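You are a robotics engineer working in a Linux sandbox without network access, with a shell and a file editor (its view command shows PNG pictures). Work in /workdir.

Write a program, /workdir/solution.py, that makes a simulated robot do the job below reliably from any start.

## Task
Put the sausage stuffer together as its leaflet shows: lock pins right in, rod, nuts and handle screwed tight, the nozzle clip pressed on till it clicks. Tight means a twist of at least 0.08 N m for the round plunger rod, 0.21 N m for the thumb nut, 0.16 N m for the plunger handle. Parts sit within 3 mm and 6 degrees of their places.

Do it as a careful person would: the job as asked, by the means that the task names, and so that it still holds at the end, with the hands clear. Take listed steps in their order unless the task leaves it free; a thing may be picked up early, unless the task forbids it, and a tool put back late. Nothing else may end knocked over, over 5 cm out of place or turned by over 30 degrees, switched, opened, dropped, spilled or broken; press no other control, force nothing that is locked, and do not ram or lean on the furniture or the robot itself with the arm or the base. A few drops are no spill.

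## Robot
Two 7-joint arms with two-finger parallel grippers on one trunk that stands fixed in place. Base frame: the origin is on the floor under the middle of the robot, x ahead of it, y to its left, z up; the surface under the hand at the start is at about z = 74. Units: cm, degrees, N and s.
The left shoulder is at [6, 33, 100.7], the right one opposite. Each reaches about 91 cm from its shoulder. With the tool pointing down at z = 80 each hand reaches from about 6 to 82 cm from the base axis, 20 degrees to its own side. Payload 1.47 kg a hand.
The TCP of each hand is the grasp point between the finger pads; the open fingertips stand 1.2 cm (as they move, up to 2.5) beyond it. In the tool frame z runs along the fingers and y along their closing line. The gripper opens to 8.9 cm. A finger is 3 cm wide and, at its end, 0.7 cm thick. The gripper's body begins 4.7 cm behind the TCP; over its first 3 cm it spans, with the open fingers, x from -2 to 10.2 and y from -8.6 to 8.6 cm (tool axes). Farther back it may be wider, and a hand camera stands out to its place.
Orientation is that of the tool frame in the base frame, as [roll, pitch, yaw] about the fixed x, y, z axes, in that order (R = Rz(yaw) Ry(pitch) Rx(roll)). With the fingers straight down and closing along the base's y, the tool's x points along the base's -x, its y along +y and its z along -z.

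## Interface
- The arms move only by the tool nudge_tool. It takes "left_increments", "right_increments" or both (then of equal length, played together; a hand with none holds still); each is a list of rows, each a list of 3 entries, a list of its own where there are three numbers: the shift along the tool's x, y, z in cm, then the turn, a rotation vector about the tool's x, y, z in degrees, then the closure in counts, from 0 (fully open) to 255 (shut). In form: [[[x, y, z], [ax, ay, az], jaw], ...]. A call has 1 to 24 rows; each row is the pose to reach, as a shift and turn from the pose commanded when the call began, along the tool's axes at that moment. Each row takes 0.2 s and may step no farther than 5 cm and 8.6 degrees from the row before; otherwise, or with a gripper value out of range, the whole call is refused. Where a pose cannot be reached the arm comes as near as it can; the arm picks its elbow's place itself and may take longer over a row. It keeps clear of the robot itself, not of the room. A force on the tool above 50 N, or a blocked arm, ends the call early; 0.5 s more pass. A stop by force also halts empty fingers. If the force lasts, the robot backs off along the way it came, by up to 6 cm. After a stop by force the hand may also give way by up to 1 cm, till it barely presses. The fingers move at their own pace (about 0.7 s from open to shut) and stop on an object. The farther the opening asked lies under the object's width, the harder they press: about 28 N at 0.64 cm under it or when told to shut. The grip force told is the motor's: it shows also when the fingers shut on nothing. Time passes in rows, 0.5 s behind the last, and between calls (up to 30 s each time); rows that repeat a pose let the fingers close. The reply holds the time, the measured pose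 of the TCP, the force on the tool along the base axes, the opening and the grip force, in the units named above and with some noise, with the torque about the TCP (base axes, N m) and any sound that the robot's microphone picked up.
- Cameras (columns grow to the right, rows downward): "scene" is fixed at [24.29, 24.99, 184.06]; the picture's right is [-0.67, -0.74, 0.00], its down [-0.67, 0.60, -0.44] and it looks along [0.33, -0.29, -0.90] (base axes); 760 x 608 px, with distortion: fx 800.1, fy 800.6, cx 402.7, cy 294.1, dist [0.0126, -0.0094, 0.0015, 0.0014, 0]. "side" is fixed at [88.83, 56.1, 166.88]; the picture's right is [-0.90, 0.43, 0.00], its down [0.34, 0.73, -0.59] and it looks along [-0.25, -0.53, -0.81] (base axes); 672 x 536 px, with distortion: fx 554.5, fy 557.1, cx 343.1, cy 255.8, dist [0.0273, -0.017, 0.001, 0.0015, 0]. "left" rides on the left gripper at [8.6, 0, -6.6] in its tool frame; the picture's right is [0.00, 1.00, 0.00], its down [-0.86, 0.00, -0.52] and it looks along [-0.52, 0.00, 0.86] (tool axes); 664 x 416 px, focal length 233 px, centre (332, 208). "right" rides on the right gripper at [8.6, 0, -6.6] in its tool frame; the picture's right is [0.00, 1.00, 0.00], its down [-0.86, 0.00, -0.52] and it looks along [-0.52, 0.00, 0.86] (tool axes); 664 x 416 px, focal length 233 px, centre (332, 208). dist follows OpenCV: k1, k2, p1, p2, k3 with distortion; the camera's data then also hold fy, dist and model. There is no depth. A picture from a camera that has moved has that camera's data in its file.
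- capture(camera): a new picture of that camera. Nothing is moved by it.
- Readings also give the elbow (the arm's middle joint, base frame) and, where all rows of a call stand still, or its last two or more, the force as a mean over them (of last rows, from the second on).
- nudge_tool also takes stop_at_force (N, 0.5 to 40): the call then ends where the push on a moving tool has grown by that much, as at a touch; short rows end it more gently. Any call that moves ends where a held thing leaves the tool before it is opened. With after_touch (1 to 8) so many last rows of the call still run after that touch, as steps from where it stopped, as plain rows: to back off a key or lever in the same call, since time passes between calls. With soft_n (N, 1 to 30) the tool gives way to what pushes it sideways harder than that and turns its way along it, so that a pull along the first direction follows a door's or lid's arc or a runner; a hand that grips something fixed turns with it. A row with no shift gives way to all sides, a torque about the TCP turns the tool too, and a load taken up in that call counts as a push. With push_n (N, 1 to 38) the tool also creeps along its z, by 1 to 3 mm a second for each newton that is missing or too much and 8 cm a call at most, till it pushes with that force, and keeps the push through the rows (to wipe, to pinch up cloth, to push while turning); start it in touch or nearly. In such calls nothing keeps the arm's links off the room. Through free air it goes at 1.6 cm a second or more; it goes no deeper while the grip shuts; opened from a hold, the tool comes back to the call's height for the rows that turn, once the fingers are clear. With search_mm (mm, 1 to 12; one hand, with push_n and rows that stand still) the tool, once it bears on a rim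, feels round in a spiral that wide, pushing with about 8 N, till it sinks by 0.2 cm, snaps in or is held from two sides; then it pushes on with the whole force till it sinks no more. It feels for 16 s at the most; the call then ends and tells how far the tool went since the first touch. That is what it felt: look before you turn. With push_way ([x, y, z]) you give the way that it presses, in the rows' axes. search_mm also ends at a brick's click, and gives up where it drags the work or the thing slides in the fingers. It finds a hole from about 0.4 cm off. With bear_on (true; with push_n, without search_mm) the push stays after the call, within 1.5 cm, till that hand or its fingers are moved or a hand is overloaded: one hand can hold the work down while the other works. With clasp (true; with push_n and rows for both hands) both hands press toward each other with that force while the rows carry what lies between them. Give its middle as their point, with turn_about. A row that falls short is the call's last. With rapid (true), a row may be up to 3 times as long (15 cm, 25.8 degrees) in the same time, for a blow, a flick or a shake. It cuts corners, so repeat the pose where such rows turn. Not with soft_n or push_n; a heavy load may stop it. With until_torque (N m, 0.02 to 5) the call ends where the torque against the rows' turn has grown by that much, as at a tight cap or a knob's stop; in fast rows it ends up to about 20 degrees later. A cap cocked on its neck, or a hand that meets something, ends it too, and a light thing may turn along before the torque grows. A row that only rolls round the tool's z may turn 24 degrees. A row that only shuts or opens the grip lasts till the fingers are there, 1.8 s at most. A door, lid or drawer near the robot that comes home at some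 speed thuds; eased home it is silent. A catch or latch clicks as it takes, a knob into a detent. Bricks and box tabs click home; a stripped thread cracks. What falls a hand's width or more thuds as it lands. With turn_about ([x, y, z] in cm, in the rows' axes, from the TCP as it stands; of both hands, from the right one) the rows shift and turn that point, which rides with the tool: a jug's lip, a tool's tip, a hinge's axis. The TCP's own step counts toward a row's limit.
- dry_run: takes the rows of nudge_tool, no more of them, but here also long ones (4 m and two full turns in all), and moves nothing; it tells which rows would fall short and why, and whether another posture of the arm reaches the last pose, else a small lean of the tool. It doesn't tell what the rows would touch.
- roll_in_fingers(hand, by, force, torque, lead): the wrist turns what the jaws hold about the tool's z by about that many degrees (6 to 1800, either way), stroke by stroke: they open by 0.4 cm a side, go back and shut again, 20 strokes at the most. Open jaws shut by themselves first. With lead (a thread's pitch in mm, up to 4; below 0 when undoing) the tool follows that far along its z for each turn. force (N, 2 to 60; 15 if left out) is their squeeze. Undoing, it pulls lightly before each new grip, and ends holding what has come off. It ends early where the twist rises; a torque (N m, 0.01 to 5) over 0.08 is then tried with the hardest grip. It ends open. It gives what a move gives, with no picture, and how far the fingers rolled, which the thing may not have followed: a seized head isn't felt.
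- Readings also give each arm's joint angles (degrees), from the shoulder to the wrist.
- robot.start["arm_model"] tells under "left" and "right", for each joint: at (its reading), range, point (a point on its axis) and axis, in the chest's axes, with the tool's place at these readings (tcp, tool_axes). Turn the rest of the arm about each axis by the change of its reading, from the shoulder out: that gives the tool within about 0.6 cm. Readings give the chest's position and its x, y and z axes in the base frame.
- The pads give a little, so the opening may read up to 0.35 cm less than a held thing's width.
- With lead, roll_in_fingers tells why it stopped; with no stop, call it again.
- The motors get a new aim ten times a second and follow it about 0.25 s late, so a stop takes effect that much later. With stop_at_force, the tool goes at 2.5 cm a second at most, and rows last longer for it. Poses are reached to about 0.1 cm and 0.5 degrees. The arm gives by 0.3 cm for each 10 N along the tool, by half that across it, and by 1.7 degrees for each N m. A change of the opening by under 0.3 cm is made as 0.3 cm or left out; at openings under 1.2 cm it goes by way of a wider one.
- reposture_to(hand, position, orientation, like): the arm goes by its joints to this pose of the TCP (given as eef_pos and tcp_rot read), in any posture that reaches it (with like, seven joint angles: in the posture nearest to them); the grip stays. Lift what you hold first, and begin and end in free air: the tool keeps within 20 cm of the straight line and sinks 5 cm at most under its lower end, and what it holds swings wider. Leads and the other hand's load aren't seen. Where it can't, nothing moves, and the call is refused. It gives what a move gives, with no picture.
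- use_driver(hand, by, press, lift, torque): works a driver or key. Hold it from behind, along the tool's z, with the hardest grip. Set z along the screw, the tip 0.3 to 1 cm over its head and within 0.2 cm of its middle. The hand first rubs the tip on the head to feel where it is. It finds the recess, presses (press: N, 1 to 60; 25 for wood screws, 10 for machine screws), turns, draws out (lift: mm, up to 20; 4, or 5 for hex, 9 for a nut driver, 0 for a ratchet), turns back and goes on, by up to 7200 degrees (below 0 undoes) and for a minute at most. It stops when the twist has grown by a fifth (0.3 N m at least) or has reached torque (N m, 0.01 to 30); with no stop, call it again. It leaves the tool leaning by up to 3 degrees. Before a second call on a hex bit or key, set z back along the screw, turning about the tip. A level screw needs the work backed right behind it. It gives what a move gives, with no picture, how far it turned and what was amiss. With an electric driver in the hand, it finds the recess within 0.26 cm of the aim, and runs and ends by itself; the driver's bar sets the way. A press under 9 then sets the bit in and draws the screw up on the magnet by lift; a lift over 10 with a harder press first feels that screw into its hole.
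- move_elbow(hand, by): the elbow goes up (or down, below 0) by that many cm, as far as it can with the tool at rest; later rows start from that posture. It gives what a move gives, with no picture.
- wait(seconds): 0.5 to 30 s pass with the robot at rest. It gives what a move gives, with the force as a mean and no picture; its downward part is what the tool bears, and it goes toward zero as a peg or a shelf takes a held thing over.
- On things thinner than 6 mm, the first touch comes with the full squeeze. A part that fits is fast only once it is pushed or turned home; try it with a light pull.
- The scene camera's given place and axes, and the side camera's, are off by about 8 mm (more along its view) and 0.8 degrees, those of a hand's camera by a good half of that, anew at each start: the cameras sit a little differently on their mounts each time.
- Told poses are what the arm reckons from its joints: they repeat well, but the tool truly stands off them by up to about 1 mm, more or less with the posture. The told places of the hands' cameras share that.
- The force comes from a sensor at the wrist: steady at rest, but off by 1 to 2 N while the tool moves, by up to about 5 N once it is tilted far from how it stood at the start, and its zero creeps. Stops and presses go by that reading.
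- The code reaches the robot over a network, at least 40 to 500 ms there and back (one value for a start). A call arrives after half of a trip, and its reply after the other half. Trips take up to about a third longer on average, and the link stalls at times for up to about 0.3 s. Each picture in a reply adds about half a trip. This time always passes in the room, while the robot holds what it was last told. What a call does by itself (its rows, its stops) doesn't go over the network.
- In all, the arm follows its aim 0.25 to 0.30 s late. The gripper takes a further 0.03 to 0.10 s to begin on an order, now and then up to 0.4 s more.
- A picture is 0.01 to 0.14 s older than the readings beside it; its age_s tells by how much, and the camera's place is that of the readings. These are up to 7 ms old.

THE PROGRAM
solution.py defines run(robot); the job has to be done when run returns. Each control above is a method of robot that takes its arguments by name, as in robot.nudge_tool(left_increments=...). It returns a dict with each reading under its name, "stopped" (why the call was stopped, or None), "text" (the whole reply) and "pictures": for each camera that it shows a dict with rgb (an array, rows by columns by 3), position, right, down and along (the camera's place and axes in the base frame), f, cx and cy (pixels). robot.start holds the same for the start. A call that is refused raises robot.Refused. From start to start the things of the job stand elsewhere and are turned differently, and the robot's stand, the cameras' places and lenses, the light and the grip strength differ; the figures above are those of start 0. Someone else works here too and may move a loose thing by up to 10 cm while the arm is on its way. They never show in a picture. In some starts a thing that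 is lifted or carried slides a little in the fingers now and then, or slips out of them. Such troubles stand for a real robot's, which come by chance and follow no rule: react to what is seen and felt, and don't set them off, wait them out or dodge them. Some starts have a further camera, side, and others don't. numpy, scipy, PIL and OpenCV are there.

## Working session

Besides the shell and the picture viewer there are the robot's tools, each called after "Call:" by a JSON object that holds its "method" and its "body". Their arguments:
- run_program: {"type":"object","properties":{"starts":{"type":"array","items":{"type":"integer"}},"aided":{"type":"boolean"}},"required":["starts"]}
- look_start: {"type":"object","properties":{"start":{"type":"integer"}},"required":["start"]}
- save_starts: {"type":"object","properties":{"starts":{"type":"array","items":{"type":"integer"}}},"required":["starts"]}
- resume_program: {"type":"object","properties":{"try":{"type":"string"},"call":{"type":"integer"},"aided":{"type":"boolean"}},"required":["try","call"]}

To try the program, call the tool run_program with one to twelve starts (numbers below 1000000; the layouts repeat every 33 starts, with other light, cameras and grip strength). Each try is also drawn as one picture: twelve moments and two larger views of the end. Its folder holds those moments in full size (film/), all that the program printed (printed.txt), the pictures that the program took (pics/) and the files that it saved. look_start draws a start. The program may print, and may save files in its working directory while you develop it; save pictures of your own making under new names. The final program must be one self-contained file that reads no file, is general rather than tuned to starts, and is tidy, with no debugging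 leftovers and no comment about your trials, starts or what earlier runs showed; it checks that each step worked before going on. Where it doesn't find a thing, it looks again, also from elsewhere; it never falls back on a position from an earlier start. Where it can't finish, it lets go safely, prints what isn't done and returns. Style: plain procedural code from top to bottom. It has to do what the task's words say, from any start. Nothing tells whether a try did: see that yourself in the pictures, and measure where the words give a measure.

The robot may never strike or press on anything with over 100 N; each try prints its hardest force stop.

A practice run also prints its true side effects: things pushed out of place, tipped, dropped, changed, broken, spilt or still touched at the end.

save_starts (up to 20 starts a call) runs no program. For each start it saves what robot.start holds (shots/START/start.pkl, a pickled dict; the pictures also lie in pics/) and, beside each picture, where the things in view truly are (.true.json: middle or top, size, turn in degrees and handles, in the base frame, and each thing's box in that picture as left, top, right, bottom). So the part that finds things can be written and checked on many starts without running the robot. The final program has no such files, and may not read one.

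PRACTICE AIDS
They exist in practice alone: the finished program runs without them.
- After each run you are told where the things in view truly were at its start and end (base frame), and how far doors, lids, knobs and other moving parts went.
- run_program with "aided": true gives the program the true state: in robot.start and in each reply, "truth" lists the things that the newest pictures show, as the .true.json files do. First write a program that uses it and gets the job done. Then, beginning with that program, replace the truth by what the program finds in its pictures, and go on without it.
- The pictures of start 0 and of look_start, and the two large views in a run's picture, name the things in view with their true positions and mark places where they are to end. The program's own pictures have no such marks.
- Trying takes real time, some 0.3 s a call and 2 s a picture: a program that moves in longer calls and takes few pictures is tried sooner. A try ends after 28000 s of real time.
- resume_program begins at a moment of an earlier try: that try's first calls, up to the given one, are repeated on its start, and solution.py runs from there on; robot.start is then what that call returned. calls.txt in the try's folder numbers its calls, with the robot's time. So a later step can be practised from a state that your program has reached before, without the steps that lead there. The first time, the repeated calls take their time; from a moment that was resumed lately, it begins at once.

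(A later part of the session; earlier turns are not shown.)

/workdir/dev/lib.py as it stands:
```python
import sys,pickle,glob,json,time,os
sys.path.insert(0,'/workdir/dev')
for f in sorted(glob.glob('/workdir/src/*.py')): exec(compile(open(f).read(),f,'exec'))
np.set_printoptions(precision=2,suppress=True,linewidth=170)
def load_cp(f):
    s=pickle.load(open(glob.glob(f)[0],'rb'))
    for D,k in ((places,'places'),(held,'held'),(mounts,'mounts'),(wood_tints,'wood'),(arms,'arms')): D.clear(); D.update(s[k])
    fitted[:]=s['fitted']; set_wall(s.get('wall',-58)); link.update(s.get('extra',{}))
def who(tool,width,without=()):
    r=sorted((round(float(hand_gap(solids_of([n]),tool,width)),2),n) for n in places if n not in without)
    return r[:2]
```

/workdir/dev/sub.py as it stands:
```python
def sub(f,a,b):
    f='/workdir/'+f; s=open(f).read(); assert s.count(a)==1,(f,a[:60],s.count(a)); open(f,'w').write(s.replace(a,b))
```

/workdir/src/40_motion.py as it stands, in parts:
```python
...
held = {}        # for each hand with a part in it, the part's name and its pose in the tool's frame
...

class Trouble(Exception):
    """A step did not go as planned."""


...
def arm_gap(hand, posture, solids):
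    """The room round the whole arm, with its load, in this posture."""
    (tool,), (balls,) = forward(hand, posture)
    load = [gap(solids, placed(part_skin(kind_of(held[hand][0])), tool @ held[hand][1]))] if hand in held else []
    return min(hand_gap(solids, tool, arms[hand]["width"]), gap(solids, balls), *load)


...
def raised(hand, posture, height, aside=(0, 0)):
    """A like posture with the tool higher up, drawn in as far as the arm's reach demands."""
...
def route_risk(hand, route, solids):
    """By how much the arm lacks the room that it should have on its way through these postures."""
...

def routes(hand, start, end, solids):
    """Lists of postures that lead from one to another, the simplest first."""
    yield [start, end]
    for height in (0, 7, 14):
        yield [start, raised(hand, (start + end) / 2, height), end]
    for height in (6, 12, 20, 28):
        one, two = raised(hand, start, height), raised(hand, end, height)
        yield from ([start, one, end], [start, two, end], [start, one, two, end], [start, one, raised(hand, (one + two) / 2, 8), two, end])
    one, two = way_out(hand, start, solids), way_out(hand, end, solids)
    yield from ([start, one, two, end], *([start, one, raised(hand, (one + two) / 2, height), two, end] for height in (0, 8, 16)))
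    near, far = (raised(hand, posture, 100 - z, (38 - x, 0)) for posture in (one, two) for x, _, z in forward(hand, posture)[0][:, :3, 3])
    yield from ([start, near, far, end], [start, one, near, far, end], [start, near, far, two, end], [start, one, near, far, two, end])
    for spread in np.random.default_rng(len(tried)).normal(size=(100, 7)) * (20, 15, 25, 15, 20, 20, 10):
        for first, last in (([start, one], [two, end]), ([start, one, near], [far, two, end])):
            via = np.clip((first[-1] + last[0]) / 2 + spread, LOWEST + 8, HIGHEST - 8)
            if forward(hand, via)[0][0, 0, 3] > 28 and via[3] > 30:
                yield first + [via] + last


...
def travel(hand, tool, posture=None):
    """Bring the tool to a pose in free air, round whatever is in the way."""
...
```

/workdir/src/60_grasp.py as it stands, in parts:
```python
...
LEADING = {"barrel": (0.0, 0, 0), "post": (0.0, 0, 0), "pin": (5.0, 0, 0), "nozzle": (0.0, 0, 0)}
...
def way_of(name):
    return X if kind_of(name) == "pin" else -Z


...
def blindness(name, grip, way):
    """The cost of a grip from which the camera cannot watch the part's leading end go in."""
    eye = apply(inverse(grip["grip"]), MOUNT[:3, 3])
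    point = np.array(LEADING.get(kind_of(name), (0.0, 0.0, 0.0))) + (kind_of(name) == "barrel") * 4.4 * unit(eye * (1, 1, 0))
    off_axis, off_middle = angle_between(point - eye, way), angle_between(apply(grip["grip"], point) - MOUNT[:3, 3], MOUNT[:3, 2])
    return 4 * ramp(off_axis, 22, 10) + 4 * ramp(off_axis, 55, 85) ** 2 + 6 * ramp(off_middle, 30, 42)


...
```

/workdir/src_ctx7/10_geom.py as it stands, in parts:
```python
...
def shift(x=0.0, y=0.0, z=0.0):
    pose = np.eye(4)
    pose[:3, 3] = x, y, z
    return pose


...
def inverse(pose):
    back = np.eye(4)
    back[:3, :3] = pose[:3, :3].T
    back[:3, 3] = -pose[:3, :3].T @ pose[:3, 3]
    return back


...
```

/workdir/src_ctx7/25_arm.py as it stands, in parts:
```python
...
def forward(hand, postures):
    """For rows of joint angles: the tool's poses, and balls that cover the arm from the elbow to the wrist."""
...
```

```bash
cd /workdir && cat src/80_steps.py src/90_run.py
```

```text
# ---------------------------------------------------------------- bringing a part to its seat

GUIDES = {"seal": ["piston"], "rod": ["piston"], "crossbar": ["post 1", "post 2"], "nut 1": ["post 1"], "nut 2": ["post 2"], "handle": ["rod"]}
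ASIDE = {"crossbar": 4.5, "handle": 3.0, "nut": 2.5, "clip": 1.8}      # held so far aside, the part does not hide where it goes
ENTERED = {"post": 2.0, "clip": 0.95}      # so far from its seat, the part is surely on its way in


def load_pose(hand):
    return arms[hand]["pose"] @ held[hand][1]


def bring(hand, pose, pace, **options):
    """Glide so that the part in the hand comes to a pose."""
    return glide(hand, pose @ inverse(held[hand][1]), pace, **options)


def guided_seat(name):
    """A part's seat, shifted as far as the parts that it goes on to stand off theirs."""
    offsets = [places[guide][:3, 3] - seat_of(guide)[:3, 3] for guide in GUIDES.get(name, ["base"])]
    return shift(*np.mean(offsets, axis=0)[:2]) @ seat_of(name)


def line_up(hand, name):
    """Hold a part just short of where it goes in. Returns its goal, as this hand's camera sees it, and the way in."""
    kind, way = kind_of(name), places["base"][:3, :3] @ way_of(name)
    _, goal, posture = seating(hand, name, grip_of(hand))
    if goal is None:
        raise Trouble(f"the {name} lies badly in the fingers")
    on_seat = inverse(seat_of(name)) @ goal
    entry = TRAVELS[kind] - SHORT.get(kind, 0)
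    side = (goal @ inverse(held[hand][1]))[:3, 1] * (1, 1, 0)
    side = places["base"][:3, 0] if kind == "clip" else side
    side = ASIDE.get(kind, 0) * side * (-1 if side @ (goal[:3, 3] - SHOULDERS[hand]) > 0 else 1)
    travel(hand, shift(*side - max(entry + 2, 2.5) * way) @ goal @ inverse(held[hand][1]), posture)
    hover = -max((2.7 if kind == "barrel" else entry) + 0.7, 0.7) * way
    for attempt in range(4):
        view = look(hand)
        if check_grip(view):
            raise Trouble(f"the {name} has slid in the fingers")
        if (attempt == 0 or name not in GUIDES) and 0 < refit_machine(view) < 0.3:
            note_lost("base", places["base"])
            raise Trouble("the base is not where it was")
        for guide in GUIDES.get(name, ()) if attempt == 0 or kind not in ASIDE else ():
            refit_top(guide, view)
        goal = guided_seat(name) @ on_seat
        error = step_between(shift(*hover) @ goal, load_pose(hand))
        if attempt and np.linalg.norm(error[:3]) < 0.3:
            break
        if not bring(hand, shift(*hover) @ goal, 0.8, stop_at_force=5):
            raise Trouble(f"the {name} met something on its way")
    bring(hand, shift(*hover) @ goal, 0.8, stop_at_force=5)
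    return goal, way


def insert(hand, name):
    """Put the part in the hand on its seat, feeling round for the way in where it catches."""
    kind = kind_of(name)
    goal, way = line_up(hand, name)
    bring(hand, shift(*(0 if kind in SHORT else 0.3) * way) @ goal, 0.15, stop_at_force=4)
    for width in (3, 5, None):
        if (goal[:3, 3] - load_pose(hand)[:3, 3]) @ way < ENTERED.get(kind, 0.4):
            return
        if width and kind not in ("gasket", "seal", "piston"):
            nudge(hand, [np.zeros(6)] * 2, push_n=8, search_mm=width, push_way=(way @ arms[hand]["aim"][:3, :3]).tolist())
    raise Trouble(f"the {name} did not go in")


def start_thread(hand, name):
    """Set the part in the hand on its stud: feel the stud's end off centre, then find the place where the part sinks lower."""
    kind, (goal, _) = kind_of(name), line_up(hand, name)
    round_about = [radius * turn(z=angle)[:2, 0] for radius, first in ((0.16, 0), (0.32, 30)) for angle in range(first, 360, 60)]
    heights = []
    for offset in [0.5 * arms[hand]["aim"][:2, 1], (0, 0)] + round_about:
        bring(hand, shift(*offset, TRAVELS[kind] + 0.4) @ goal, 0.4, stop_at_force=8)
        bring(hand, shift(*offset, 0.2) @ goal, 0.15, stop_at_force=4)
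        heights.append(load_pose(hand)[2, 3] - goal[2, 3])
        if len(heights) > 1 and heights[-1] < min(max(heights) - 0.28, TRAVELS[kind] - 0.1):
            arms[hand]["threaded"] = True
            return
    raise Trouble(f"the {name} did not go on to its thread")


def entered(name, pose):
    """Whether a part that lies so is on its seat or on its way in."""
    kind, offset = kind_of(name), inverse(seat_of(name)) @ pose
    short = -offset[:3, 3] @ way_of(name)
    aside = np.linalg.norm(offset[:3, 3] + short * way_of(name))
    tilt = angle_between(offset[:3, :3] @ way_of(name), way_of(name))
    if kind in SCREWED:
        return tilt < 20 and aside < 1.0 and -0.6 < short < 2.0
    return tilt < (15 if kind in SHORT else 6) and aside < 0.7 and -0.6 < short < (0.95 if kind == "clip" else 0.4) + SHORT.get(kind, 0)


def note_fitted(name):
    places[name] = guided_seat(name)
    fitted.extend({name} - set(fitted))


def seen_on_seat(hand, name, spread=(0.25, 0.25, 0.25, 3, 3, 0)):
    """Look at a fitted part. Returns its pose in the axes of its seat, and how well the picture shows it."""
    view = look(hand)
    refit_machine(view)
    pose, share = refit(name, [view], spread)
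    return inverse(seat_of(name)) @ pose, share


def press(hand, tool, posture, back, force):
    """Push with the fingers from the offset back towards a pose. Returns how far short of it they stop."""
    make_way_for(hand)
    travel(hand, shift(*back) @ tool, posture)
    glide(hand, shift(*-(0.3 + 0.03 * force) * unit(back)) @ tool, 0.2, stop_at_force=force)
    short = (arms[hand]["pose"][:3, 3] - tool[:3, 3]) @ unit(back)
    glide(hand, shift(*back + 1.5 * Z) @ tool, 0.8)
    return short


def level_ring(hand, name):
    """Press a ring down where it has caught on its way."""
    thickness, width = {"gasket": (0.58, 8.35), "seal": (0.78, 6.75)}[name]
    for _ in range(4):
        pose, share = seen_on_seat(hand, name)
        if share < 0.35 or np.hypot(*pose[:2, 3]) > 1.0:
            break
        if pose[2, 3] + width / 2 * np.hypot(*pose[:2, 2]) < 0.3:
            return
        top = seat_of(name) @ shift(*pose[:2, 3], thickness + fingertip(width)) @ turn(z=heading(pose[:3, 2]))
        tools = [(abs(wrapped(angle - 90, 180)) / 15, top @ turn(z=angle) @ DOWN) for angle in range(0, 360, 30)]
        hand, tool, posture = choose_touch(tools, 3 * Z, width, [name, "piston", "base"])
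        set_jaws(hand, width)
        press(hand, tool, posture, 3 * Z, 7)
    fitted.remove(name)
    note_lost(name, places[name])
    raise Trouble(f"the {name} does not lie on its seat")


def push_pin_home(name):
    """The fingers that hold a pin cannot follow it right in, so a fingertip pushes it the rest of the way."""
    seat = seat_of(name)
    tools = [(abs(swing) / 30 + abs(tilt - 35) / 30, seat @ turn(z=swing) @ DOWN @ turn(y=-tilt) @ shift(1.5, 0, -fingertip(0)))
             for tilt in (25, 35, 45) for swing in (0, 20, -20)]
    hand, tool, posture = choose_touch(tools, -3 * seat[:3, 0], 0, [name])
    set_jaws(hand, 0)
    for force, height in ((8, 0), (14, 0.3), (14, -0.3)):
        if press(hand, shift(z=height) @ tool, posture, -3 * seat[:3, 0], force) < 0.35:
            return
    raise Trouble(f"the {name} does not go right in")


def press_clip(hand):
    """If the clip has not clicked under the fingers that held it, press it on with a fingertip."""
    top = seat_of("clip") @ shift(0.2, 0, 1.38)
    tools = [(abs(tilt - 35) / 20, top @ shift(z=0.7 * np.sin(np.radians(tilt))) @ turn(y=-tilt) @ DOWN @ turn(z=spin) @ shift(z=-fingertip(0)))
             for tilt in (35, 45, 55) for spin in (90, -90)]
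    for force in (30, 38, None):
        if any("snap" in sound or "click" in sound for sound in sounds):
            return hand
        if force:
            hand, tool, posture = choose_touch(tools, 2 * Z - places["base"][:3, 0] / 4, 0, ["clip"])
            set_jaws(hand, 0)
            press(hand, tool, posture, 2 * Z - places["base"][:3, 0] / 4, force)
    raise Trouble("the clip does not click")


# ---------------------------------------------------------------- screwing

TIGHT = {"rod": 0.08, "nut": 0.21, "handle": 0.16}
PITCH = {"rod": 0.1, "nut": 0.125, "handle": 0.1}
ROLL_LIMIT = 160
GIVE = 0.07         # cm that the arm gives along the tool for each newton


def rolled(hand):
    """How far the last joint stands from the middle of its range; clockwise seen from above counts up."""
    return SIGNS[hand][6] * arms[hand]["joints"][6]


def roll(hand, angle, sink=0.0, pace=23.5, **options):
    count = int(np.ceil(abs(angle) / pace)) or 1
    return nudge(hand, [np.array([0, 0, sink, 0, 0, angle]) * row / count for row in range(1, count + 1)], **options)


def twist(hand):
    return arms[hand]["torque"][2]


def upright(hand, place):
    """The tool's pose at a place, pointing straight down and turned as it is now."""
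    return aimed(place, -Z, arms[hand]["aim"][:3, 0])


def regrip(hand, name, place):
    """Open the fingers, turn the wrist back and close them again. Returns the twist that is read with no load."""
    back = rolled(hand) + ROLL_LIMIT
    set_jaws(hand, arms[hand]["gripped"] + 1.3)
    if name == "handle":
        back = max(back, 0) // 180 * 180
        glide(hand, upright(hand, place + 2.4 * Z), 1.3)
    roll(hand, -back)
    unloaded = twist(hand)
    there = glide(hand, upright(hand, place), 0.7, stop_at_force=8)
    if there:
        set_jaws(hand, 0)
    if not there or abs(arms[hand]["width"] - arms[hand]["gripped"]) > 0.45:
        raise Trouble(f"the fingers lost their hold on the {name}")
    return unloaded


def bear_down(hand, force):
    """Nothing keeps the plunger from turning with its handle but the friction under the piston, which grows with this push."""
    wanted = arms[hand]["force"][2] + force
    for _ in range(1 + force // 10):
        nudge(hand, [np.array([0, 0, GIVE * (wanted - arms[hand]["force"][2]), 0, 0, 0])] * 2)


def tighten(hand, name, place):
    """Turn on in small steps till the twist is well above what is asked, or something slips above it."""
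    unloaded, twists, tight = regrip(hand, name, place), [0.0], TIGHT[kind_of(name)]
    if name == "handle":
        bear_down(hand, 22)
        unloaded = max(unloaded, twist(hand))
    while len(twists) < 20 and np.mean(twists[-2:]) < 1.5 * tight:
        nudge(hand, [np.array([0, 0, 0, 0, 0, 4.0])] * 2)
        twists.append(twist(hand) - unloaded)
    if name == "handle":
        glide(hand, upright(hand, place))
    return len(twists) < 20 or np.mean(twists[-6:]) > 1.15 * tight


def align_handle(hand, place):
    """Turn the tight handle on, and the plunger with it, till it lies along the crossbar."""
    angle = (heading(load_pose(hand)[:3, 0]) - heading(places["base"][:3, 0])) % 180
    for _ in range(2):
        regrip(hand, "handle", place)
        roll(hand, angle / 2, pace=12)


def screw_tight(hand, name):
    """Screw on the part in the hand, which has entered its thread."""
    kind = kind_of(name)
    place = np.r_[load_pose(hand)[:2, 3], arms[hand]["pose"][2, 3]]
    lowest = place[2] + min(0, seat_of(name)[2, 3] - load_pose(hand)[2, 3]) - 0.1
    for _ in range(26):
        regrip(hand, name, place)
        angle = min(ROLL_LIMIT - rolled(hand), 180 if kind == "handle" else 320)
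        sink, before = PITCH[kind] * angle / 360, rolled(hand)
        if kind == "handle":
            bear_down(hand, 5)
        stopped = roll(hand, angle, sink, until_torque=0.065)["stopped"]
        place[2] = max(lowest, place[2] - sink * (rolled(hand) - before) / angle)
        if (stopped or place[2] == lowest) and tighten(hand, name, place):
            return align_handle(hand, place) if kind == "handle" else None
    raise Trouble(f"the {name} does not come tight")


def take_hold(name, hands):
    """Grip a part again that stands on its thread, and return the hand."""
    def room(hand, grip):
        return crowding(arm_solids(OTHER[hand]), [grip["tool"], grip["tool"] @ shift(z=-STANDOFF)], WIDEST) if on_axis(grip) else np.inf

    grip = choose_grip(name, room, hands)
    if grip is None:
        raise Trouble(f"no hand can turn the {name}")
    grasp(name, grip, (0.2, 0.2, 0.2, 0, 0, 5))
    note_grip(name, grip)
    arms[grip["hand"]]["threaded"] = True
    return grip["hand"]


def find_on_thread(hand, name):
    """See how high a part stands on its thread, and how it is turned."""
    views = close_views(hand, apply(seat_of(name), middle_of(name)))
    poses = [guided_seat(name) @ shift(z=0.3) @ turn(z=angle) for angle in range(0, 180, 15 if name == "handle" else 180)]
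    pose, share = best_judged(name, poses, views, (0.2, 0.2, 0.4, 0, 0, 8))
    if share < 0.45:
        note_lost(name, places[name])
        raise Trouble(f"the {name} has come off its thread")
    places[name] = pose


def hold_piston(hand):
    """Grip the piston's hub so that the other hand has room to turn the rod."""
    sweep = moved_solids(joined(tube(4, 20, 23), tube(7.5, 23, 28), tube(11.5, 28, 60))["solids"], places["base"])
    grip = choose_grip("piston", lambda hand, grip: crowding(sweep, [grip["tool"]], grip["opening"]), [hand], ("seal",))
    if grip is None:
        raise Trouble("no hand can hold the piston")
    make_way_for(hand)
    grasp("piston", grip, (0.2, 0.2, 0.02, 0, 0, 0))


def centre_plunger(hand):
    """The barrel fits closely, so the plunger is lifted by its rod and set down in the very middle."""
    for _ in range(4):
        view = look(hand)
        refit_machine(view)
        refit_top("piston", view)
        offset = (places["piston"] - seat_of("piston"))[:2, 3]
        if np.linalg.norm(offset) < 0.11:
            break
        start = arms[hand]["aim"]
        glide(hand, shift(z=0.5) @ start)
        glide(hand, shift(*-offset, 0.5) @ start)
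        glide(hand, shift(*-offset, -0.2) @ start, 0.15, stop_at_force=3)
        places["piston"] = seat_of("piston")
    places["seal"] = guided_seat("seal")


# ---------------------------------------------------------------- the job

def confirm(hand, name):
    """See that a part is on its seat, from more sides if the first look leaves a doubt."""
    views = [look(hand)]
    refit_machine(views[0])
    for second in (False, True):
        views += close_views(hand, apply(places[name], middle_of(name))) if second else []
        pose, share = refit(name, views, (0.25, 0.25, 0.25, 2, 2, 4))
        offset = apply(pose, middle_of(name)) - apply(seat_of(name), middle_of(name))
        if share > 0.4 and abs(offset).max() < 0.45 and angle_between(pose[:3, 2], Z) < 6:
            return
    fitted.remove(name)
    note_lost(name, places[name])
    raise Trouble(f"the {name} is not on its seat")


def bring_to_seat(name):
    """Get a part on to its seat, and return the hand that holds it there or looks at it."""
    screwed = kind_of(name) in SCREWED and name not in fitted
    if name in places and entered(name, places[name]):
        hand = "left" if seat_of(name)[1, 3] >= 0 else "right"
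        set_jaws(hand, WIDEST)
        if not screwed:
            close_views(hand, apply(places[name], middle_of(name)))
            return hand
        find_on_thread(hand, name)
        make_way_for(OTHER[hand])
        if name == "rod":
            hold_piston(OTHER[hand])
        return take_hold(name, [hand] if name == "rod" else HANDS)
    hand = fetch(name)
    if name == "rod":
        hold_piston(OTHER[hand])
    else:
        make_way_for(hand)
    sounds.clear()
    (start_thread if screwed else insert)(hand, name)
    return hand


def fit_part(name):
    kind, hand = kind_of(name), bring_to_seat(name)
    if hand in held:
        if kind in SCREWED:
            screw_tight(hand, name)
        if kind == "rod":
            draw_back(OTHER[hand])
            make_way_for(hand)
            centre_plunger(hand)
        if kind == "clip":
            bring(hand, shift(z=-1.0) @ load_pose(hand), 0.15, stop_at_force=24)
        let_go(hand)
    note_fitted(name)
    if kind in ("gasket", "seal"):
        level_ring(hand, name)
    elif kind == "pin":
        push_pin_home(name)
    else:
        confirm(press_clip(hand) if kind == "clip" else hand, name)


def get_clear(hand):
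    """Take a hand, and what it holds, back from whatever it is close to."""
    tool = arms[hand]["pose"]
    if hand in held:
        name = held[hand][0]
        if name == "base" or arms[hand]["threaded"]:
            let_go(hand)
            places[name] = levelled(places[name], BENCH + SEATS[name][2, 3])
            return
        way, offset = places["base"][:3, :3] @ way_of(name), load_pose(hand)[:3, 3] - seat_of(name)[:3, 3]
        if np.linalg.norm(np.cross(offset, way)) < 2:
            draw_out(hand, -way * max(0, TRAVELS[kind_of(name)] + 2 + offset @ way))
        elif arm_gap(hand, arms[hand]["joints"], obstacles()) < 1.5:
            glide(hand, shift(z=2) @ tool, 0.5, stop_at_force=8)
    elif lost or hand_gap(np.vstack([obstacles(), arm_solids(OTHER[hand])]), tool, arms[hand]["width"]) < 1.5:
        if apart(tool, rest_pose(hand)) > 2:
            draw_back(hand, 1.2 * (arms[hand]["jaw"] == 255))


def recover(start_afresh):
    """Get the hands clear, and know again where each part is."""
    for hand in sorted(HANDS, key=lambda hand: hand in held):
        get_clear(hand)
    for hand in list(held) if start_afresh else ():
        set_down(hand)
    if lost or start_afresh:
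        find_lost()


def keep_trying(step, *arguments):
    """Do a step; after each trouble put things in order and try it again. Returns whether it was done."""
    tried.clear()
    for attempt in range(8):
        try:
            if attempt and step is not survey:
                recover(attempt % 2 == 0)
            step(*arguments)
            return True
        except Exception as trouble:
            print(f"Trouble: {trouble}.")
            if "cannot be found" in str(trouble):
                break
    return False


def finish():
    """Leave nothing in the hands and take them well clear."""
    for hand in HANDS:
        with contextlib.suppress(Trouble, link["robot"].Refused):
            get_clear(hand)
    for hand in sorted(HANDS, key=lambda hand: -arms[hand]["pose"][0, 3]):
        with contextlib.suppress(Trouble, link["robot"].Refused):
            if hand in held:
                set_down(hand)
            travel(hand, rest_pose(hand))


def run(robot):
    link["robot"] = robot
    take_readings(robot.start)
    for hand in HANDS:
        learn_wood(hand, robot.start["pictures"][hand])
    find_wall(view_from("right", robot.start["pictures"]["right"]))
    left = list(STEPS)
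    if keep_trying(survey) and keep_trying(bring_base_near):
        while left and keep_trying(fit_part, left[0]):
            left.pop(0)
    finish()
    print("Not done: " + ", ".join(left) + "." if left else "The sausage stuffer is put together.")
```

```bash
cd /workdir && cat > tmp/e.py <<'EOF'
exec(open('dev/sub.py').read())
sub('src/40_motion.py','''    near, far = (raised(hand, posture, 100 - z, (38 - x, 0)) for posture in (one, two) for x, _, z in forward(hand, posture)[0][:, :3, 3])
''','''    near, far = in_the_open(hand, one, solids), in_the_open(hand, two, solids)
''')
sub('src/40_motion.py','''def routes(hand''','''def in_the_open(hand, posture, solids):
    """A like posture well above the bench, with the most room round it."""
    x, _, z = forward(hand, posture)[0][0, :3, 3]
    options = [raised(hand, posture, height - z, (ahead - x, 0)) for height in (100, 108, 116) for ahead in (38, 46, 54)]
    return min(options, key=lambda option: route_risk(hand, [posture, option], solids) - 0.3 * arm_gap(hand, option, solids))


def routes(hand''')
EOF
python3 tmp/e.py; time OMP_NUM_THREADS=1 python3 tmp/q.py
```

```text
32 pin 1 dict_keys(['left']) [58.  1.]
1.491578387697273 from [ -21.   36.   12.  112.   44.   75. -148.] [48.9  23.49 78.72] to [ 41.  60.  32. 101.  67. -73. -36.] [49.66 -7.2  79.5 ] [ 0.87  0.   -0.5 ] gaps 2.0000100466711928 1.4499999999130786
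[(np.float64(1.45), 'base'), (np.float64(2.5), 'post 2'), (np.float64(3.47), 'nut 2')] [(np.float64(2.63), 'nozzle'), (np.float64(3.59), 'cradle'), (np.float64(4.0), 'barrel')]
R [(2.1, 15, 5), (2.3, 97, 5), (2.7, 23, 5), (3.0, 3, 3), (3.0, 9, 3), (3.0, 16, 3)] [(3.6, 24, 4), (3.6, 25, 5), (3.6, 26, 5), (3.6, 27, 6)]
[ -20.   43.   13.   90.   42.   85. -136.] [57.9  23.49 84.72] 0.0 3.09612333066742
[ 49.  67.  37.  69.  75. -76. -60.] [ 49.66 -16.2   85.5 ] 3.181737813869634 0.0
L [ -20.   43.   13.   90.   42.   85. -136.] [58. 23. 85.] min gap 2.0 (np.float64(2.0), 'room') [49. 23. 79.]
L [ -19.   -6.    2.  130.   45.   98. -138.] [ 38.  23. 100.] min gap 4.0 (np.float64(4.0), 'barrel') [58. 23. 85.]
L [ 46.  56.  51.  68.  78. -86. -74.] [ 46. -16. 100.] min gap -4.6 (np.float64(-4.6), 'other') [ 58. -18. 103.]
L [ 49.  67.  37.  69.  75. -76. -60.] [ 50. -16.  86.] min gap -2.6 (np.float64(-2.6), 'other') [ 46. -16.  99.]
L [ 41.  60.  32. 101.  67. -73. -36.] [50. -7. 80.] min gap 1.4 (np.float64(1.4), 'base') [50. -7. 80.]
21 nozzle dict_keys(['left']) [56. -0.]
3.103220505806852 from [ 6. 36.  3. 96. -1. 78.  2.] [51.73 26.05 78.74] to [   5.   23.   49.  136. -113.   60.  142.] [46.68 -0.   83.52] [ 0.87  0.   -0.5 ] gaps 2.0399901812255763 2.163168971396216
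[(np.float64(2.16), 'base'), (np.float64(2.28), 'barrel'), (np.float64(2.63), 'seal')] [(np.float64(4.0), 'barrel'), (np.float64(4.0), 'base'), (np.float64(4.0), 'cradle')]
R [(0.0, 29, 7), (0.0, 38, 7), (0.0, 54, 7), (0.0, 60, 7), (0.0, 66, 7), (0.0, 126, 7)] [(2.7, 24, 4), (2.7, 25, 5), (2.7, 26, 5), (2.7, 27, 6)]
[ 7. 51. -1. 60.  0. 99. -0.] [60.73 26.05 84.74] 0.0 3.0365740682386666
[   6.   32.   61.  122. -105.   71.  128.] [46.68 -9.   89.52] 3.803894778847843 0.0
L [ 7. 51. -1. 60.  0. 99. -0.] [61. 26. 85.] min gap 2.0 (np.float64(2.0), 'room') [52. 26. 79.]
L [ 21.  -3. -10. 114.   2.  99.   4.] [ 38.  26. 100.] min gap 4.0 (np.float64(4.0), 'barrel') [61. 26. 85.]
L [ -13.   38.   89.  121. -103.   84.  114.] [ 46.  -9. 100.] min gap 0.2 (np.float64(0.2), 'handle') [48. 14. 90.]
L [   6.   32.   61.  122. -105.   71.  128.] [47. -9. 90.] min gap 4.0 (np.float64(4.0), 'barrel') [46. -9. 99.]
L [   5.   23.   49.  136. -113.   60.  142.] [47.  0. 84.] min gap 2.0 (np.float64(2.0), 'barrel') [47. -3. 85.]
real	0m12.980s
user	0m12.905s
sys	0m0.053s
```

```bash
cd /workdir && cat src/60_grasp.py src/20_parts.py
```

```text
# ---------------------------------------------------------------- choosing a grip
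# A hold is a point of a part, the axis along which the fingers close on it, its width there,
# the room to leave on each side, how far below the point the pads may go, and a cost.

HOLDS = {
    "base": [((0, 0, 6.8), Y, 8.0, 0.44, 0.6, 0)],
    "gasket": [((0, 4.26, 0.29), Y, 0.92, 0.7, 0.2, 0)],
    "seal": [((0, 3.49, 0.39), Y, 1.03, 0.55, 0.17, 0)],
    "piston": [((0, 0, 2.75), Y, 2.4, 1.0, 0.55, 0)],
    "rod": [((0, 0, 10.6), Y, 1.4, 0.8, 0.9, 0), ((0, 0, 8.0), Y, 1.4, 0.8, 2, 1), ((0, 0, 5.5), Y, 1.4, 0.8, 2, 1), ((0, 0, 2.0), Y, 1.4, 0.8, 2, 2)],
    "barrel": [((0, 0, z), Y, 8.7, 0.09, 2.2, cost) for z, cost in ((7, 0), (5.5, 0.5), (8.5, 0.5))],
    "post": [((0, 0, z), axis, 1.4, 0.7, 2, cost) for z, cost in ((9, 0), (11.5, 0.5), (14, 1), (15.3, 1)) for axis in (X, Y)],
    "pin": [((0.9, 0, 0), Y, 1.85, 0.8, 0.8, 0)],
    "crossbar": [((0, y, 0.7), X, 3.2, 0.9, 0.55, abs(y) / 2) for y in (0, 3)] + [((0, 4, 0.7), Z, 1.4, 0.9, 1.4, 1)],
    "nut": [((0, 0, 1.15), Y, 2.94, 0.9, 0.65, 0)],
    "handle": [((0, 0, 2.1), X, 2.1, 0.9, 1.0, 0), ((0, 0, 1.57), Z, 3.14, 0.9, 0.9, 0), ((0, 3.8, 1.57), Z, 3.14, 0.9, 0.9, 0.5)],
    "nozzle": [((-3.9, 0, 0), Y, 2.15, 0.8, 0.9, 0)],
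    "clip": [((0, 0, 0.3), Y, 5.9, 0.7, 0.9, 0), ((0, 0, 0.7), Z, 1.38, 0.5, 0.6, 3), ((0, 0, 0.7), X, 1.38, 0.7, 0.6, 3)],
}
# How far each part goes in, along its way, from where it can first touch.
TRAVELS = {"gasket": 1.4, "piston": 0.2, "seal": 1.0, "rod": 1.35, "barrel": 16.8, "post": 3.3, "pin": 3.0, "crossbar": 5.4,
           "nut": 1.25, "handle": 1.3, "nozzle": 3.7, "clip": 1.4}
LEADING = {"barrel": (0.0, 0, 0), "post": (0.0, 0, 0), "pin": (5.0, 0, 0), "nozzle": (0.0, 0, 0)}
SHORT = {"gasket": 1.6, "seal": 1.0, "pin": 1.4}
STANDOFF = 5.0
MEETING_PLACE = (42, 0, 98)
SCREWED = ("rod", "nut", "handle")
PASSED = ("rod", "post", "crossbar", "handle", "nozzle", "clip", "barrel")


def way_of(name):
    return X if kind_of(name) == "pin" else -Z


def grips_of(name, pose, holds=None):
    """All ways to take a part that lies so."""
    grips, seen = [], set()
    for (point, axis, width, slack, sink, cost), twin in itertools.product(holds or HOLDS[kind_of(name)], SYMMETRIES[kind_of(name)]):
        point, axis = apply(pose @ twin, point), (pose @ twin)[:3, :3] @ axis
        if abs(axis[2]) > 0.3:
            continue
        sink = min(sink, point[2] - BENCH - 0.17)
        for tilt, flip in itertools.product(range(-75, 76, 15), (0, 180)):
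            sine, cosine = abs(np.sin(np.radians(tilt))), np.cos(np.radians(tilt))
            inset = min(1.5, max(sink / 2, sink - 1.3 * cosine) / max(sine, 1e-3))
            depth = min(1.5, (sink - inset * sine) / cosine)
            upright = aimed(point, axis * axis[2] - Z, np.cross(Z, axis))
            tool = upright @ turn(y=-tilt) @ shift(np.sign(tilt) * (inset - 1.5), 0, depth - fingertip(width)) @ turn(z=flip)
            key = tuple(np.round(tool[:3].ravel() + 0.013, 1))
            if key not in seen:
                seen.add(key)
                grips.append({"tool": tool, "grip": inverse(tool) @ pose, "width": width, "opening": min(width + 2 * slack, WIDEST),
                              "cost": cost + (tilt / (50 if sink > 0.45 else 8)) ** 2 + 0.3 * (1.5 - inset) / sink, "twin": twin})
    return grips


def grip_key(grip):
    """The same for grips that differ only by the part's symmetry."""
    return tuple(np.round((grip["grip"] @ grip["twin"])[:3].ravel() + 0.013, 1))


def crowding(others, poses, width, in_room=True):
    """The cost of coming close to other things at these poses of the hand; infinite where it would touch."""
    fingers = housing = 4.0
    for tool in poses:
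        fingers = min(fingers, gap(others, placed(finger_skin(round(width, 1)), tool)))
        housing = min(housing, housing_gap(others, tool))
        housing = min(housing, gap(ROOM["solids"], placed(linkage_skin(round(width, 1)), tool))) if in_room else housing
        if min(fingers, housing) < 0.08:
            return np.inf
    return 3 * ramp(fingers, 1.0, 0.08) ** 2 + 3 * ramp(housing, 2.0, 0.08) ** 2


def reach_cost(hand, poses):
    spare = min(spare_reach(hand, tool) for tool in poses)
    return np.inf if spare < 0.25 else 2 * ramp(spare, 3, 0.25) ** 2


def lift_of(name):
    """Far enough up to be clear of the rack or of whatever the part lies beside."""
    return 4.5 if kind_of(name) in ("post", "rod") else 2.0


def taking(hand, name, grip, without=()):
    """The cost of taking a part with this grip, and the posture for it."""
    tool = grip["tool"]
    approach = [tool @ shift(z=-back) for back in (0, 2.5, STANDOFF)]
    lifted = shift(z=lift_of(name)) @ tool
    cost = reach_cost(hand, [tool, lifted, approach[-1]])
    others = np.vstack([solids_of(other for other in places if other not in (name, *without)), parked(OTHER[hand])])
    own = np.vstack([ROOM["solids"], solids_of([name])])
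    if cost == np.inf or min(hand_gap(own, pose, grip["opening"]) for pose in approach[:2]) < 0.03:
        return np.inf, None
    cost += max(crowding(others, approach, grip["opening"]), crowding(others, [tool, lifted], grip["width"]))
    if cost == np.inf:
        return np.inf, None
    posture, awkward = best_posture(hand, tool, np.vstack([ROOM["solids"], others]), onward=(approach[-1], lifted))
    return cost + awkward, posture


def leaving(hand, name, grip, goals, back):
    """The cheapest of these goals for a part so gripped, which comes to it from the offset back: cost, goal and posture."""
    others = np.vstack([solids_of(other for other in places if other != name), parked(OTHER[hand])])
    options = []
    for goal in goals:
        tool = goal @ inverse(grip["grip"])
        cost = reach_cost(hand, [tool, shift(*back) @ tool]) if tool[2, 2] < 0.1 else np.inf
        if cost < np.inf:
            options.append((cost + strain(hand, postures_for(hand, tool)).min(initial=np.inf), cost, goal, tool))
    best = np.inf, None, None
    for bound, cost, goal, tool in sorted(options, key=lambda option: option[0]):
        if bound >= best[0]:
            break
        if hand_gap(ROOM["solids"], shift(z=0.4) @ tool, grip["width"]) < 0.03:
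            continue
        cost += crowding(others, [shift(*share * back) @ tool for share in (0, 0.3, 0.6, 1)], grip["width"]) / 2
        if cost < np.inf:
            cost += crowding(others, [tool @ shift(z=-away) for away in (0, 2.5, STANDOFF)], min(grip["width"] + 0.55, WIDEST)) / 2
        if cost < best[0]:
            onward = shift(*back) @ tool, tool @ shift(z=-3.3)
            posture, awkward = best_posture(hand, tool, np.vstack([ROOM["solids"], others]), onward=onward)
            best = min(best, (cost + awkward, goal, posture), key=lambda option: option[0])
    return best


def choose_grip(name, afterwards, hands=HANDS, without=()):
    """The best hand and grip for a part, given afterwards(hand, grip), the cost of what is to be done with it."""
    options = []
    for hand, grip in itertools.product(hands, grips_of(name, places[name])):
        again = sum((name, hand) == earlier[:2] and angle_between(grip["tool"][:3, 2] + grip["tool"][:3, 0], earlier[2]) < 20 for earlier in tried)
        grip = dict(grip, cost=grip["cost"] + 1.2 * max(again - 1, 0))
        cost = grip["cost"] + reach_cost(hand, [grip["tool"], shift(z=lift_of(name)) @ grip["tool"]])
        if cost < np.inf:
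            options.append((cost, hand, grip))
    best, later = {"total": np.inf}, {}
    for bound, hand, grip in sorted(options, key=lambda option: option[0]):
        key = hand, grip_key(grip)
        if bound + later.get(key, 0) >= best["total"]:
            continue
        cost, posture = taking(hand, name, grip, without)
        if cost + grip["cost"] < best["total"] and key not in later:
            later[key] = afterwards(hand, grip)
        if cost + grip["cost"] + later.get(key, 0) < best["total"]:
            best = dict(grip, hand=hand, posture=posture, total=cost + grip["cost"] + later[key])
    return best if best["total"] < np.inf else None


def seat_of(name):
    return places["base"] @ SEATS[name]


def blindness(name, grip, way):
    """The cost of a grip from which the camera cannot watch the part's leading end go in."""
    eye = apply(inverse(grip["grip"]), MOUNT[:3, 3])
    point = np.array(LEADING.get(kind_of(name), (0.0, 0.0, 0.0))) + (kind_of(name) == "barrel") * 4.4 * unit(eye * (1, 1, 0))
    off_axis, off_middle = angle_between(point - eye, way), angle_between(apply(grip["grip"], point) - MOUNT[:3, 3], MOUNT[:3, 2])
    return 4 * ramp(off_axis, 22, 10) + 4 * ramp(off_axis, 55, 85) ** 2 + 6 * ramp(off_middle, 30, 42)


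def on_axis(grip):
    """Whether the wrist can screw a part that is so gripped."""
    return grip["grip"][2, 2] < -0.995 and np.hypot(*grip["grip"][:2, 3]) < 0.6


def seating(hand, name, grip):
    """The best way to bring a part, so gripped, to its seat."""
    kind, seat = kind_of(name), seat_of(name)
    if (kind in SCREWED and not on_axis(grip)) or (kind == "clip" and grip["width"] < 5):
        return np.inf, None, None
    way = seat[:3, :3] @ way_of(name)
    short = SHORT.get(kind, 0)
    goals = [shift(*-short * way) @ seat @ twin for twin in SYMMETRIES[kind]]
    if kind == "rod" and arms[OTHER[hand]]["jaw"] == 255 and OTHER[hand] not in held:
        goals = [goal for goal in goals if (goal @ inverse(grip["grip"]))[:2, 0] @ arms[OTHER[hand]]["pose"][:2, 2] > 0]
    cost, goal, posture = leaving(hand, name, grip, goals, -max(TRAVELS[kind] + 2 - short, 2.5) * way)
    return cost + (blindness(name, grip, way_of(name)) if kind in LEADING else 0), goal, posture


def choose_touch(tools, back, width, without, hands=HANDS):
    """The best hand and pose, of these, for a push with empty fingers that comes from the offset back."""
    others = solids_of(name for name in places if name not in without)
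    best = {"total": np.inf}
    for hand, (cost, tool) in itertools.product(hands, tools):
        way = [shift(*share * back) @ tool for share in (0, 0.5, 1)]
        cost += reach_cost(hand, way)
        cost += crowding(others, way, width) if cost < best["total"] else np.inf
        if cost < best["total"]:
            posture, awkward = best_posture(hand, tool, np.vstack([ROOM["solids"], others]), onward=way[-1:])
            best = min(best, {"total": cost + awkward, "hand": hand, "tool": tool, "posture": posture}, key=lambda option: option["total"])
    if best["total"] == np.inf:
        raise Trouble(f"no hand can press on the {without[0]}")
    return best["hand"], best["tool"], best["posture"]


def seating_grips(hand, name):
    """The grips with which a hand could fit a part, the best first."""
    costs, grips = {}, []
    for grip in grips_of(name, seat_of(name)):
        key = grip_key(grip)
        if key not in costs:
            costs[key] = grip["cost"] + seating(hand, name, grip)[0]
        if costs[key] < np.inf:
            grips.append(dict(grip, hand=hand, total=costs[key]))
    return sorted(grips, key=lambda grip: grip["total"])


def meeting(giver, given, wanted):
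    """How the part, so gripped, can be passed on into one of the wanted grips: that grip with its place and postures."""
    taker, solids = OTHER[giver], obstacles()
    fingers = moved_solids(joined(pad_shape(given["opening"]), linkage_shape(given["opening"]), HOUSING, CAMERA)["solids"], inverse(given["grip"]))
    pairs = []
    for grip in wanted:
        if len(pairs) < 12 and angle_between(grip["grip"][2, :3], given["grip"][2, :3]) > 70:
            poses = [inverse(grip["grip"]) @ shift(z=-back) for back in (0, 2.5, STANDOFF)]
            pairs += [(grip["total"] + cost, grip) for cost in [crowding(fingers, poses, grip["opening"], False)] if cost < np.inf]
    best = {"total": np.inf}
    for bound, grip in sorted(pairs, key=lambda pair: pair[0])[:3]:
        grips = {giver: given["grip"], taker: grip["grip"]}
        frame = aimed(inverse(grips[taker])[:3, 3], grips["right"][2, :3] - grips["left"][2, :3], (0.6, 0.5, 0.4))
        for spin, swing in itertools.product(range(0, 360, 30), (0, 25, -25)):
            pose = shift(*MEETING_PLACE) @ turn(x=swing - 90) @ turn(z=spin) @ inverse(frame)
            tools = {hand: pose @ inverse(grips[hand]) for hand in HANDS}
            if all(tool[2, 2] < 0.2 and hand_gap(solids, tool @ shift(z=-2), WIDEST) > 2 for tool in tools.values()):
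                postures = {hand: best_posture(hand, tools[hand], solids) for hand in HANDS}
                total = bound + sum(cost for _, cost in postures.values()) / 2
                if total < best["total"]:
                    best = dict(grip, total=total, place=pose, posture=postures[taker][0], offering=postures[giver][0])
    return best


# ---------------------------------------------------------------- the kit
# Each part's axes lie as the base's do once it is fitted: z up, x away from the nozzle.

BENCH = 74.0
FORWARD, BACKWARD = turn(y=90), turn(y=-90)
SIDES = (1, -1)


def both_sides(model):
    return joined(model, moved(model, turn(z=180)))


def base_shape():
    pieces = [box((-6.6, 6.6), (-10.8, 10.8), (0.24, 1.5), RED, 0.55), box((-6.6, 6.6), (-10.8, 10.8), (0, 1.0)),
              tube(4.7, 1.5, 6.0, RED), tube(4.0, 6.0, 7.4, STEEL, chamfer=0.21), spot(1.07, 7.4),
              patch((-6.1, -4.46), (-9.12, -4.08), 1.5), box((-5.0, -4.0), (-2.39, 2.39), (1.5, 5.7), RED),
              moved(spot(0.86, 5.0), shift(z=3.8) @ BACKWARD)]
    socket = joined(box((-1.2, 1.2), (-1.2, 1.2), (1.5, 4.8), RED), patch((-0.73, 0.73), (-0.73, 0.73), 4.8),
                    moved(spot(0.31, 1.2), shift(z=3.6) @ BACKWARD))
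    for side in SIDES:
        pieces += [moved(socket, shift(y=8.2 * side)), box((-6.0, -5.52), (1.25 * side, 2.39 * side), (1.5, 5.7), RED),
                   box((-5.52, -5.0), (1.9 * side, 2.39 * side), (1.5, 5.7), RED)]
    return joined(*pieces)


def leaflet_shape():
    """A leaning board on a flat foot. Only its lower edges stand out from what is behind it."""
    board = moved(box((0, 0.3), (-21.5, 21.5), (0, 30.7), WHITE), shift(z=0.2) @ turn(y=31))
    return joined(dict(board, edges=board["edges"][board["edges"][:, 2] < 7]), box((0, 18), (-21.5, 21.5), (0, 0.3)), box((9, 18), (-20, 20), (0, 13)))


def rack_shape():
    cup = joined(box((-1.37, 1.37), (-1.37, 1.37), (0.8, 4.0), STEEL), patch((-0.84, 0.84), (-0.84, 0.84), 4.0))
    return joined(box((-3.44, 3.44), (-7.45, 7.45), (0, 0.8), STEEL), *(moved(cup, shift(y=y)) for y in (-5, 0, 5)))


SHAPES = {
    "base": base_shape(),
    "gasket": tube(4.72, 0, 0.58, YELLOW, bore=4.09),
    "piston": joined(tube(3.96, 0.05, 0.98, WHITE), tube(3.25, 0.98, 2.0, WHITE, chamfer=0.17), tube(1.2, 2.0, 3.37, WHITE),
                     tube(0.25, 3.37, 4.55, STEEL)),
    "seal": tube(4.0, 0, 0.78, BLUE, bore=3.33),
    "rod": joined(tube(0.7, 0, 11.4, STEEL), tube(0.25, 11.4, 12.7, STEEL)),
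    "barrel": tube(4.35, 0, 10.0, STEEL, bore=4.07),
    "post": joined(box((-0.7, 0.7), (-0.7, 0.7), (0, 16.45), STEEL), tube(0.4, 16.45, 19.05, STEEL, chamfer=0.1),
                   both_sides(moved(spot(0.3, 0.7), shift(z=2.1) @ BACKWARD))),
    "pin": moved(joined(hexagon(1.63, 0, 2.0, YELLOW), tube(0.2, 2.0, 5.0, STEEL)), FORWARD),
    "crossbar": joined(box((-1.6, 1.6), (-9.8, 9.8), (0, 1.38), RED, 0.06), spot(0.8, 1.38),
                       both_sides(moved(spot(0.5, 1.38), shift(y=8.2)))),
    "nut": joined(tube(1.47, 0.55, 1.77, BLACK), tube(0.94, 0, 0.55, BLACK), spot(0.41, 1.77), spot(0.41, 0, -1)),
    "handle": joined(box((-1.02, 1.02), (-4.75, 4.75), (1.42, 3.14), BLACK, 0.4), tube(1.08, 0, 1.42, BLACK), spot(0.31, 0, -1),
                     both_sides(box((-1.0, 1.0), (2.93, 4.75), (0, 1.42), BLACK, 0.48))),
    "nozzle": moved(joined(tube(1.8, 0, 0.42, WHITE), tube(1.18, 0.42, 9.22, WHITE, top=0.835), spot(0.65, 9.22)), BACKWARD),
    "clip": joined(box((-0.69, 0.69), (-2.95, 2.95), (0, 1.38), BLACK, 0.14), both_sides(box((-0.66, 0.66), (2.49, 2.95), (-1.39, 0), BLACK))),
    "rack": rack_shape(),
    "leaflet": leaflet_shape(),
    "unknown": joined(box((28, 100), (-54, 54), (0, 22)), box((74, 100), (-35, 35), (0, 32))),
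    "missing": tube(14, -30, 0),
    "rails": both_sides(box((1.3, 2.1), (-11.0, 11.0), (0, 1.2))),
    "cradle": joined(box((-7.7, 0.3), (-2.0, 2.0), (0, 0.6)), *(box((x - 0.4, x + 0.4), (-1.8, 1.8), (0, 2.6)) for x in (-1.1, -6.9))),
}
IN_RACK = {"post 1": shift(0, 5, 0.8), "rod": shift(0, 0, 0.8), "post 2": shift(0, -5, 0.8)}
SHAPES["full_rack"] = joined(SHAPES["rack"], *(moved(SHAPES[name.split()[0]], pose) for name, pose in IN_RACK.items()))

SEATS = {
    "base": np.eye(4), "gasket": shift(z=6.0), "piston": shift(z=7.4), "seal": shift(z=8.4), "rod": shift(z=10.8), "barrel": shift(z=6.58),
    "post 1": shift(0, 8.2, 1.5), "post 2": shift(0, -8.2, 1.5), "pin 1": shift(-3.2, 8.2, 3.6), "pin 2": shift(-3.2, -8.2, 3.6),
    "crossbar": shift(z=17.95), "nut 1": shift(0, 8.2, 19.33), "nut 2": shift(0, -8.2, 19.33), "handle": shift(z=22.2),
    "nozzle": shift(-5.05, 0, 3.8), "clip": shift(-5.48, 0, 5.76),
}

STEPS = ("gasket", "piston", "seal", "rod", "barrel", "post 2", "post 1", "pin 1", "pin 2", "crossbar", "nut 1", "nut 2", "handle", "nozzle", "clip")

ROUND = [turn(z=angle) for angle in range(0, 360, 15)]
TWO_WAYS = [np.eye(4), turn(z=180)]
SYMMETRIES = {"gasket": ROUND, "piston": ROUND, "seal": ROUND, "rod": ROUND, "barrel": ROUND, "nut": ROUND, "base": ROUND,
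              "post": TWO_WAYS, "crossbar": TWO_WAYS, "handle": TWO_WAYS, "clip": TWO_WAYS, "full_rack": TWO_WAYS,
              "pin": [turn(x=angle) for angle in range(0, 360, 60)], "nozzle": [turn(x=angle) for angle in range(0, 360, 30)]}

# The ways in which a part can lie on the bench, as rotation vectors, the handiest first.
RESTS = {"rod": [(0, 90, 0), (0, 0, 0)], "post": [(0, 90, 0), (0, 0, 0)], "nozzle": [(0, -6, 0), (0, 90, 0)],
         "handle": [(0, 0, 0), (0, 90, 0), (0, 180, 0)], "clip": [(0, 90, 0), (0, 0, 0), (0, 180, 0)],
         "nut": [(0, 0, 0), (0, 90, 0), (0, 180, 0)], "barrel": [(0, 0, 0), (0, 90, 0)], "crossbar": [(0, 0, 0), (0, 90, 0)],
         "piston": [(0, 0, 0), (0, 143, 0)]}


def kind_of(name):
    return name.split()[0]


def shape_of(name):
    return SHAPES[kind_of(name)]


def middle_of(name):
    edges = shape_of(name)["edges"][:, :3]
    return (edges.min(0) + edges.max(0)) / 2


def resting(name, pose):
    """The pose of a part that is turned so and lies on the bench with its middle over the origin."""
    middle = apply(pose, middle_of(name))
    return shift(-middle[0], -middle[1], BENCH - apply(pose, part_skin(kind_of(name))[:, :3])[:, 2].min()) @ pose


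def rests_of(name):
    return [resting(name, turn(*angles)) for angles in RESTS.get(kind_of(name), [(0, 0, 0)])]
```

```bash
cd /workdir && cat > tmp/e.py <<'EOF'
exec(open('dev/sub.py').read())
sub('src/40_motion.py','''

class Trouble(Exception):''','''dead_ends = []   # the parts and hands that found no way to a seat, so that the other hand is preferred next


class Trouble(Exception):''')
sub('src/60_grasp.py','''    return cost + (blindness(name, grip, way_of(name)) if kind in LEADING else 0), goal, posture''',
'''    cost += 5 * dead_ends.count((name, hand))
    return cost + (blindness(name, grip, way_of(name)) if kind in LEADING else 0), goal, posture''')
sub('src/80_steps.py','''    travel(hand, shift(*side - max(entry + 2, 2.5) * way) @ goal @ inverse(held[hand][1]), posture)
''','''    dead_ends.append((name, hand))
    travel(hand, shift(*side - max(entry + 2, 2.5) * way) @ goal @ inverse(held[hand][1]), posture)
    dead_ends.pop()
''')
EOF
python3 tmp/e.py; sed -n 1,14p src/40_motion.py; grep -n "tried" dev/*.py | head; time OMP_NUM_THREADS=1 python3 tmp/f2.py 32 21
```

```text
# ---------------------------------------------------------------- what is known, and moving about

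link = {}        # the robot
sounds = []      # what the microphone has picked up
arms = {}        # for each hand its latest readings and the pose that it was told to hold
places = {}      # the pose of each thing that lies or stands somewhere
held = {}        # for each hand with a part in it, the part's name and its pose in the tool's frame
lost = {}        # for each part whose place is not known, where it was last
fitted = []      # the parts that are on the base
tried = []       # the grips that have been tried in this step, so that another one is preferred next
dead_ends = []   # the parts and hands that found no way to a seat, so that the other hand is preferred next

21 cpu52 pin2:l0 vpin vgas vcro |56,0| barrel:r6 pin1:l6 pin2:l6 clip:l4
32 cpu65 pin2:l0 vpin vnut |58,1| barrel:r6 pin1:l4 pin2:l4 !left arm has no clear way.! !left arm has no clear way.! vpin pin2:r6 >1 clip:r6
real	1m6.365s
user	1m56.633s
sys	0m1.073s
```

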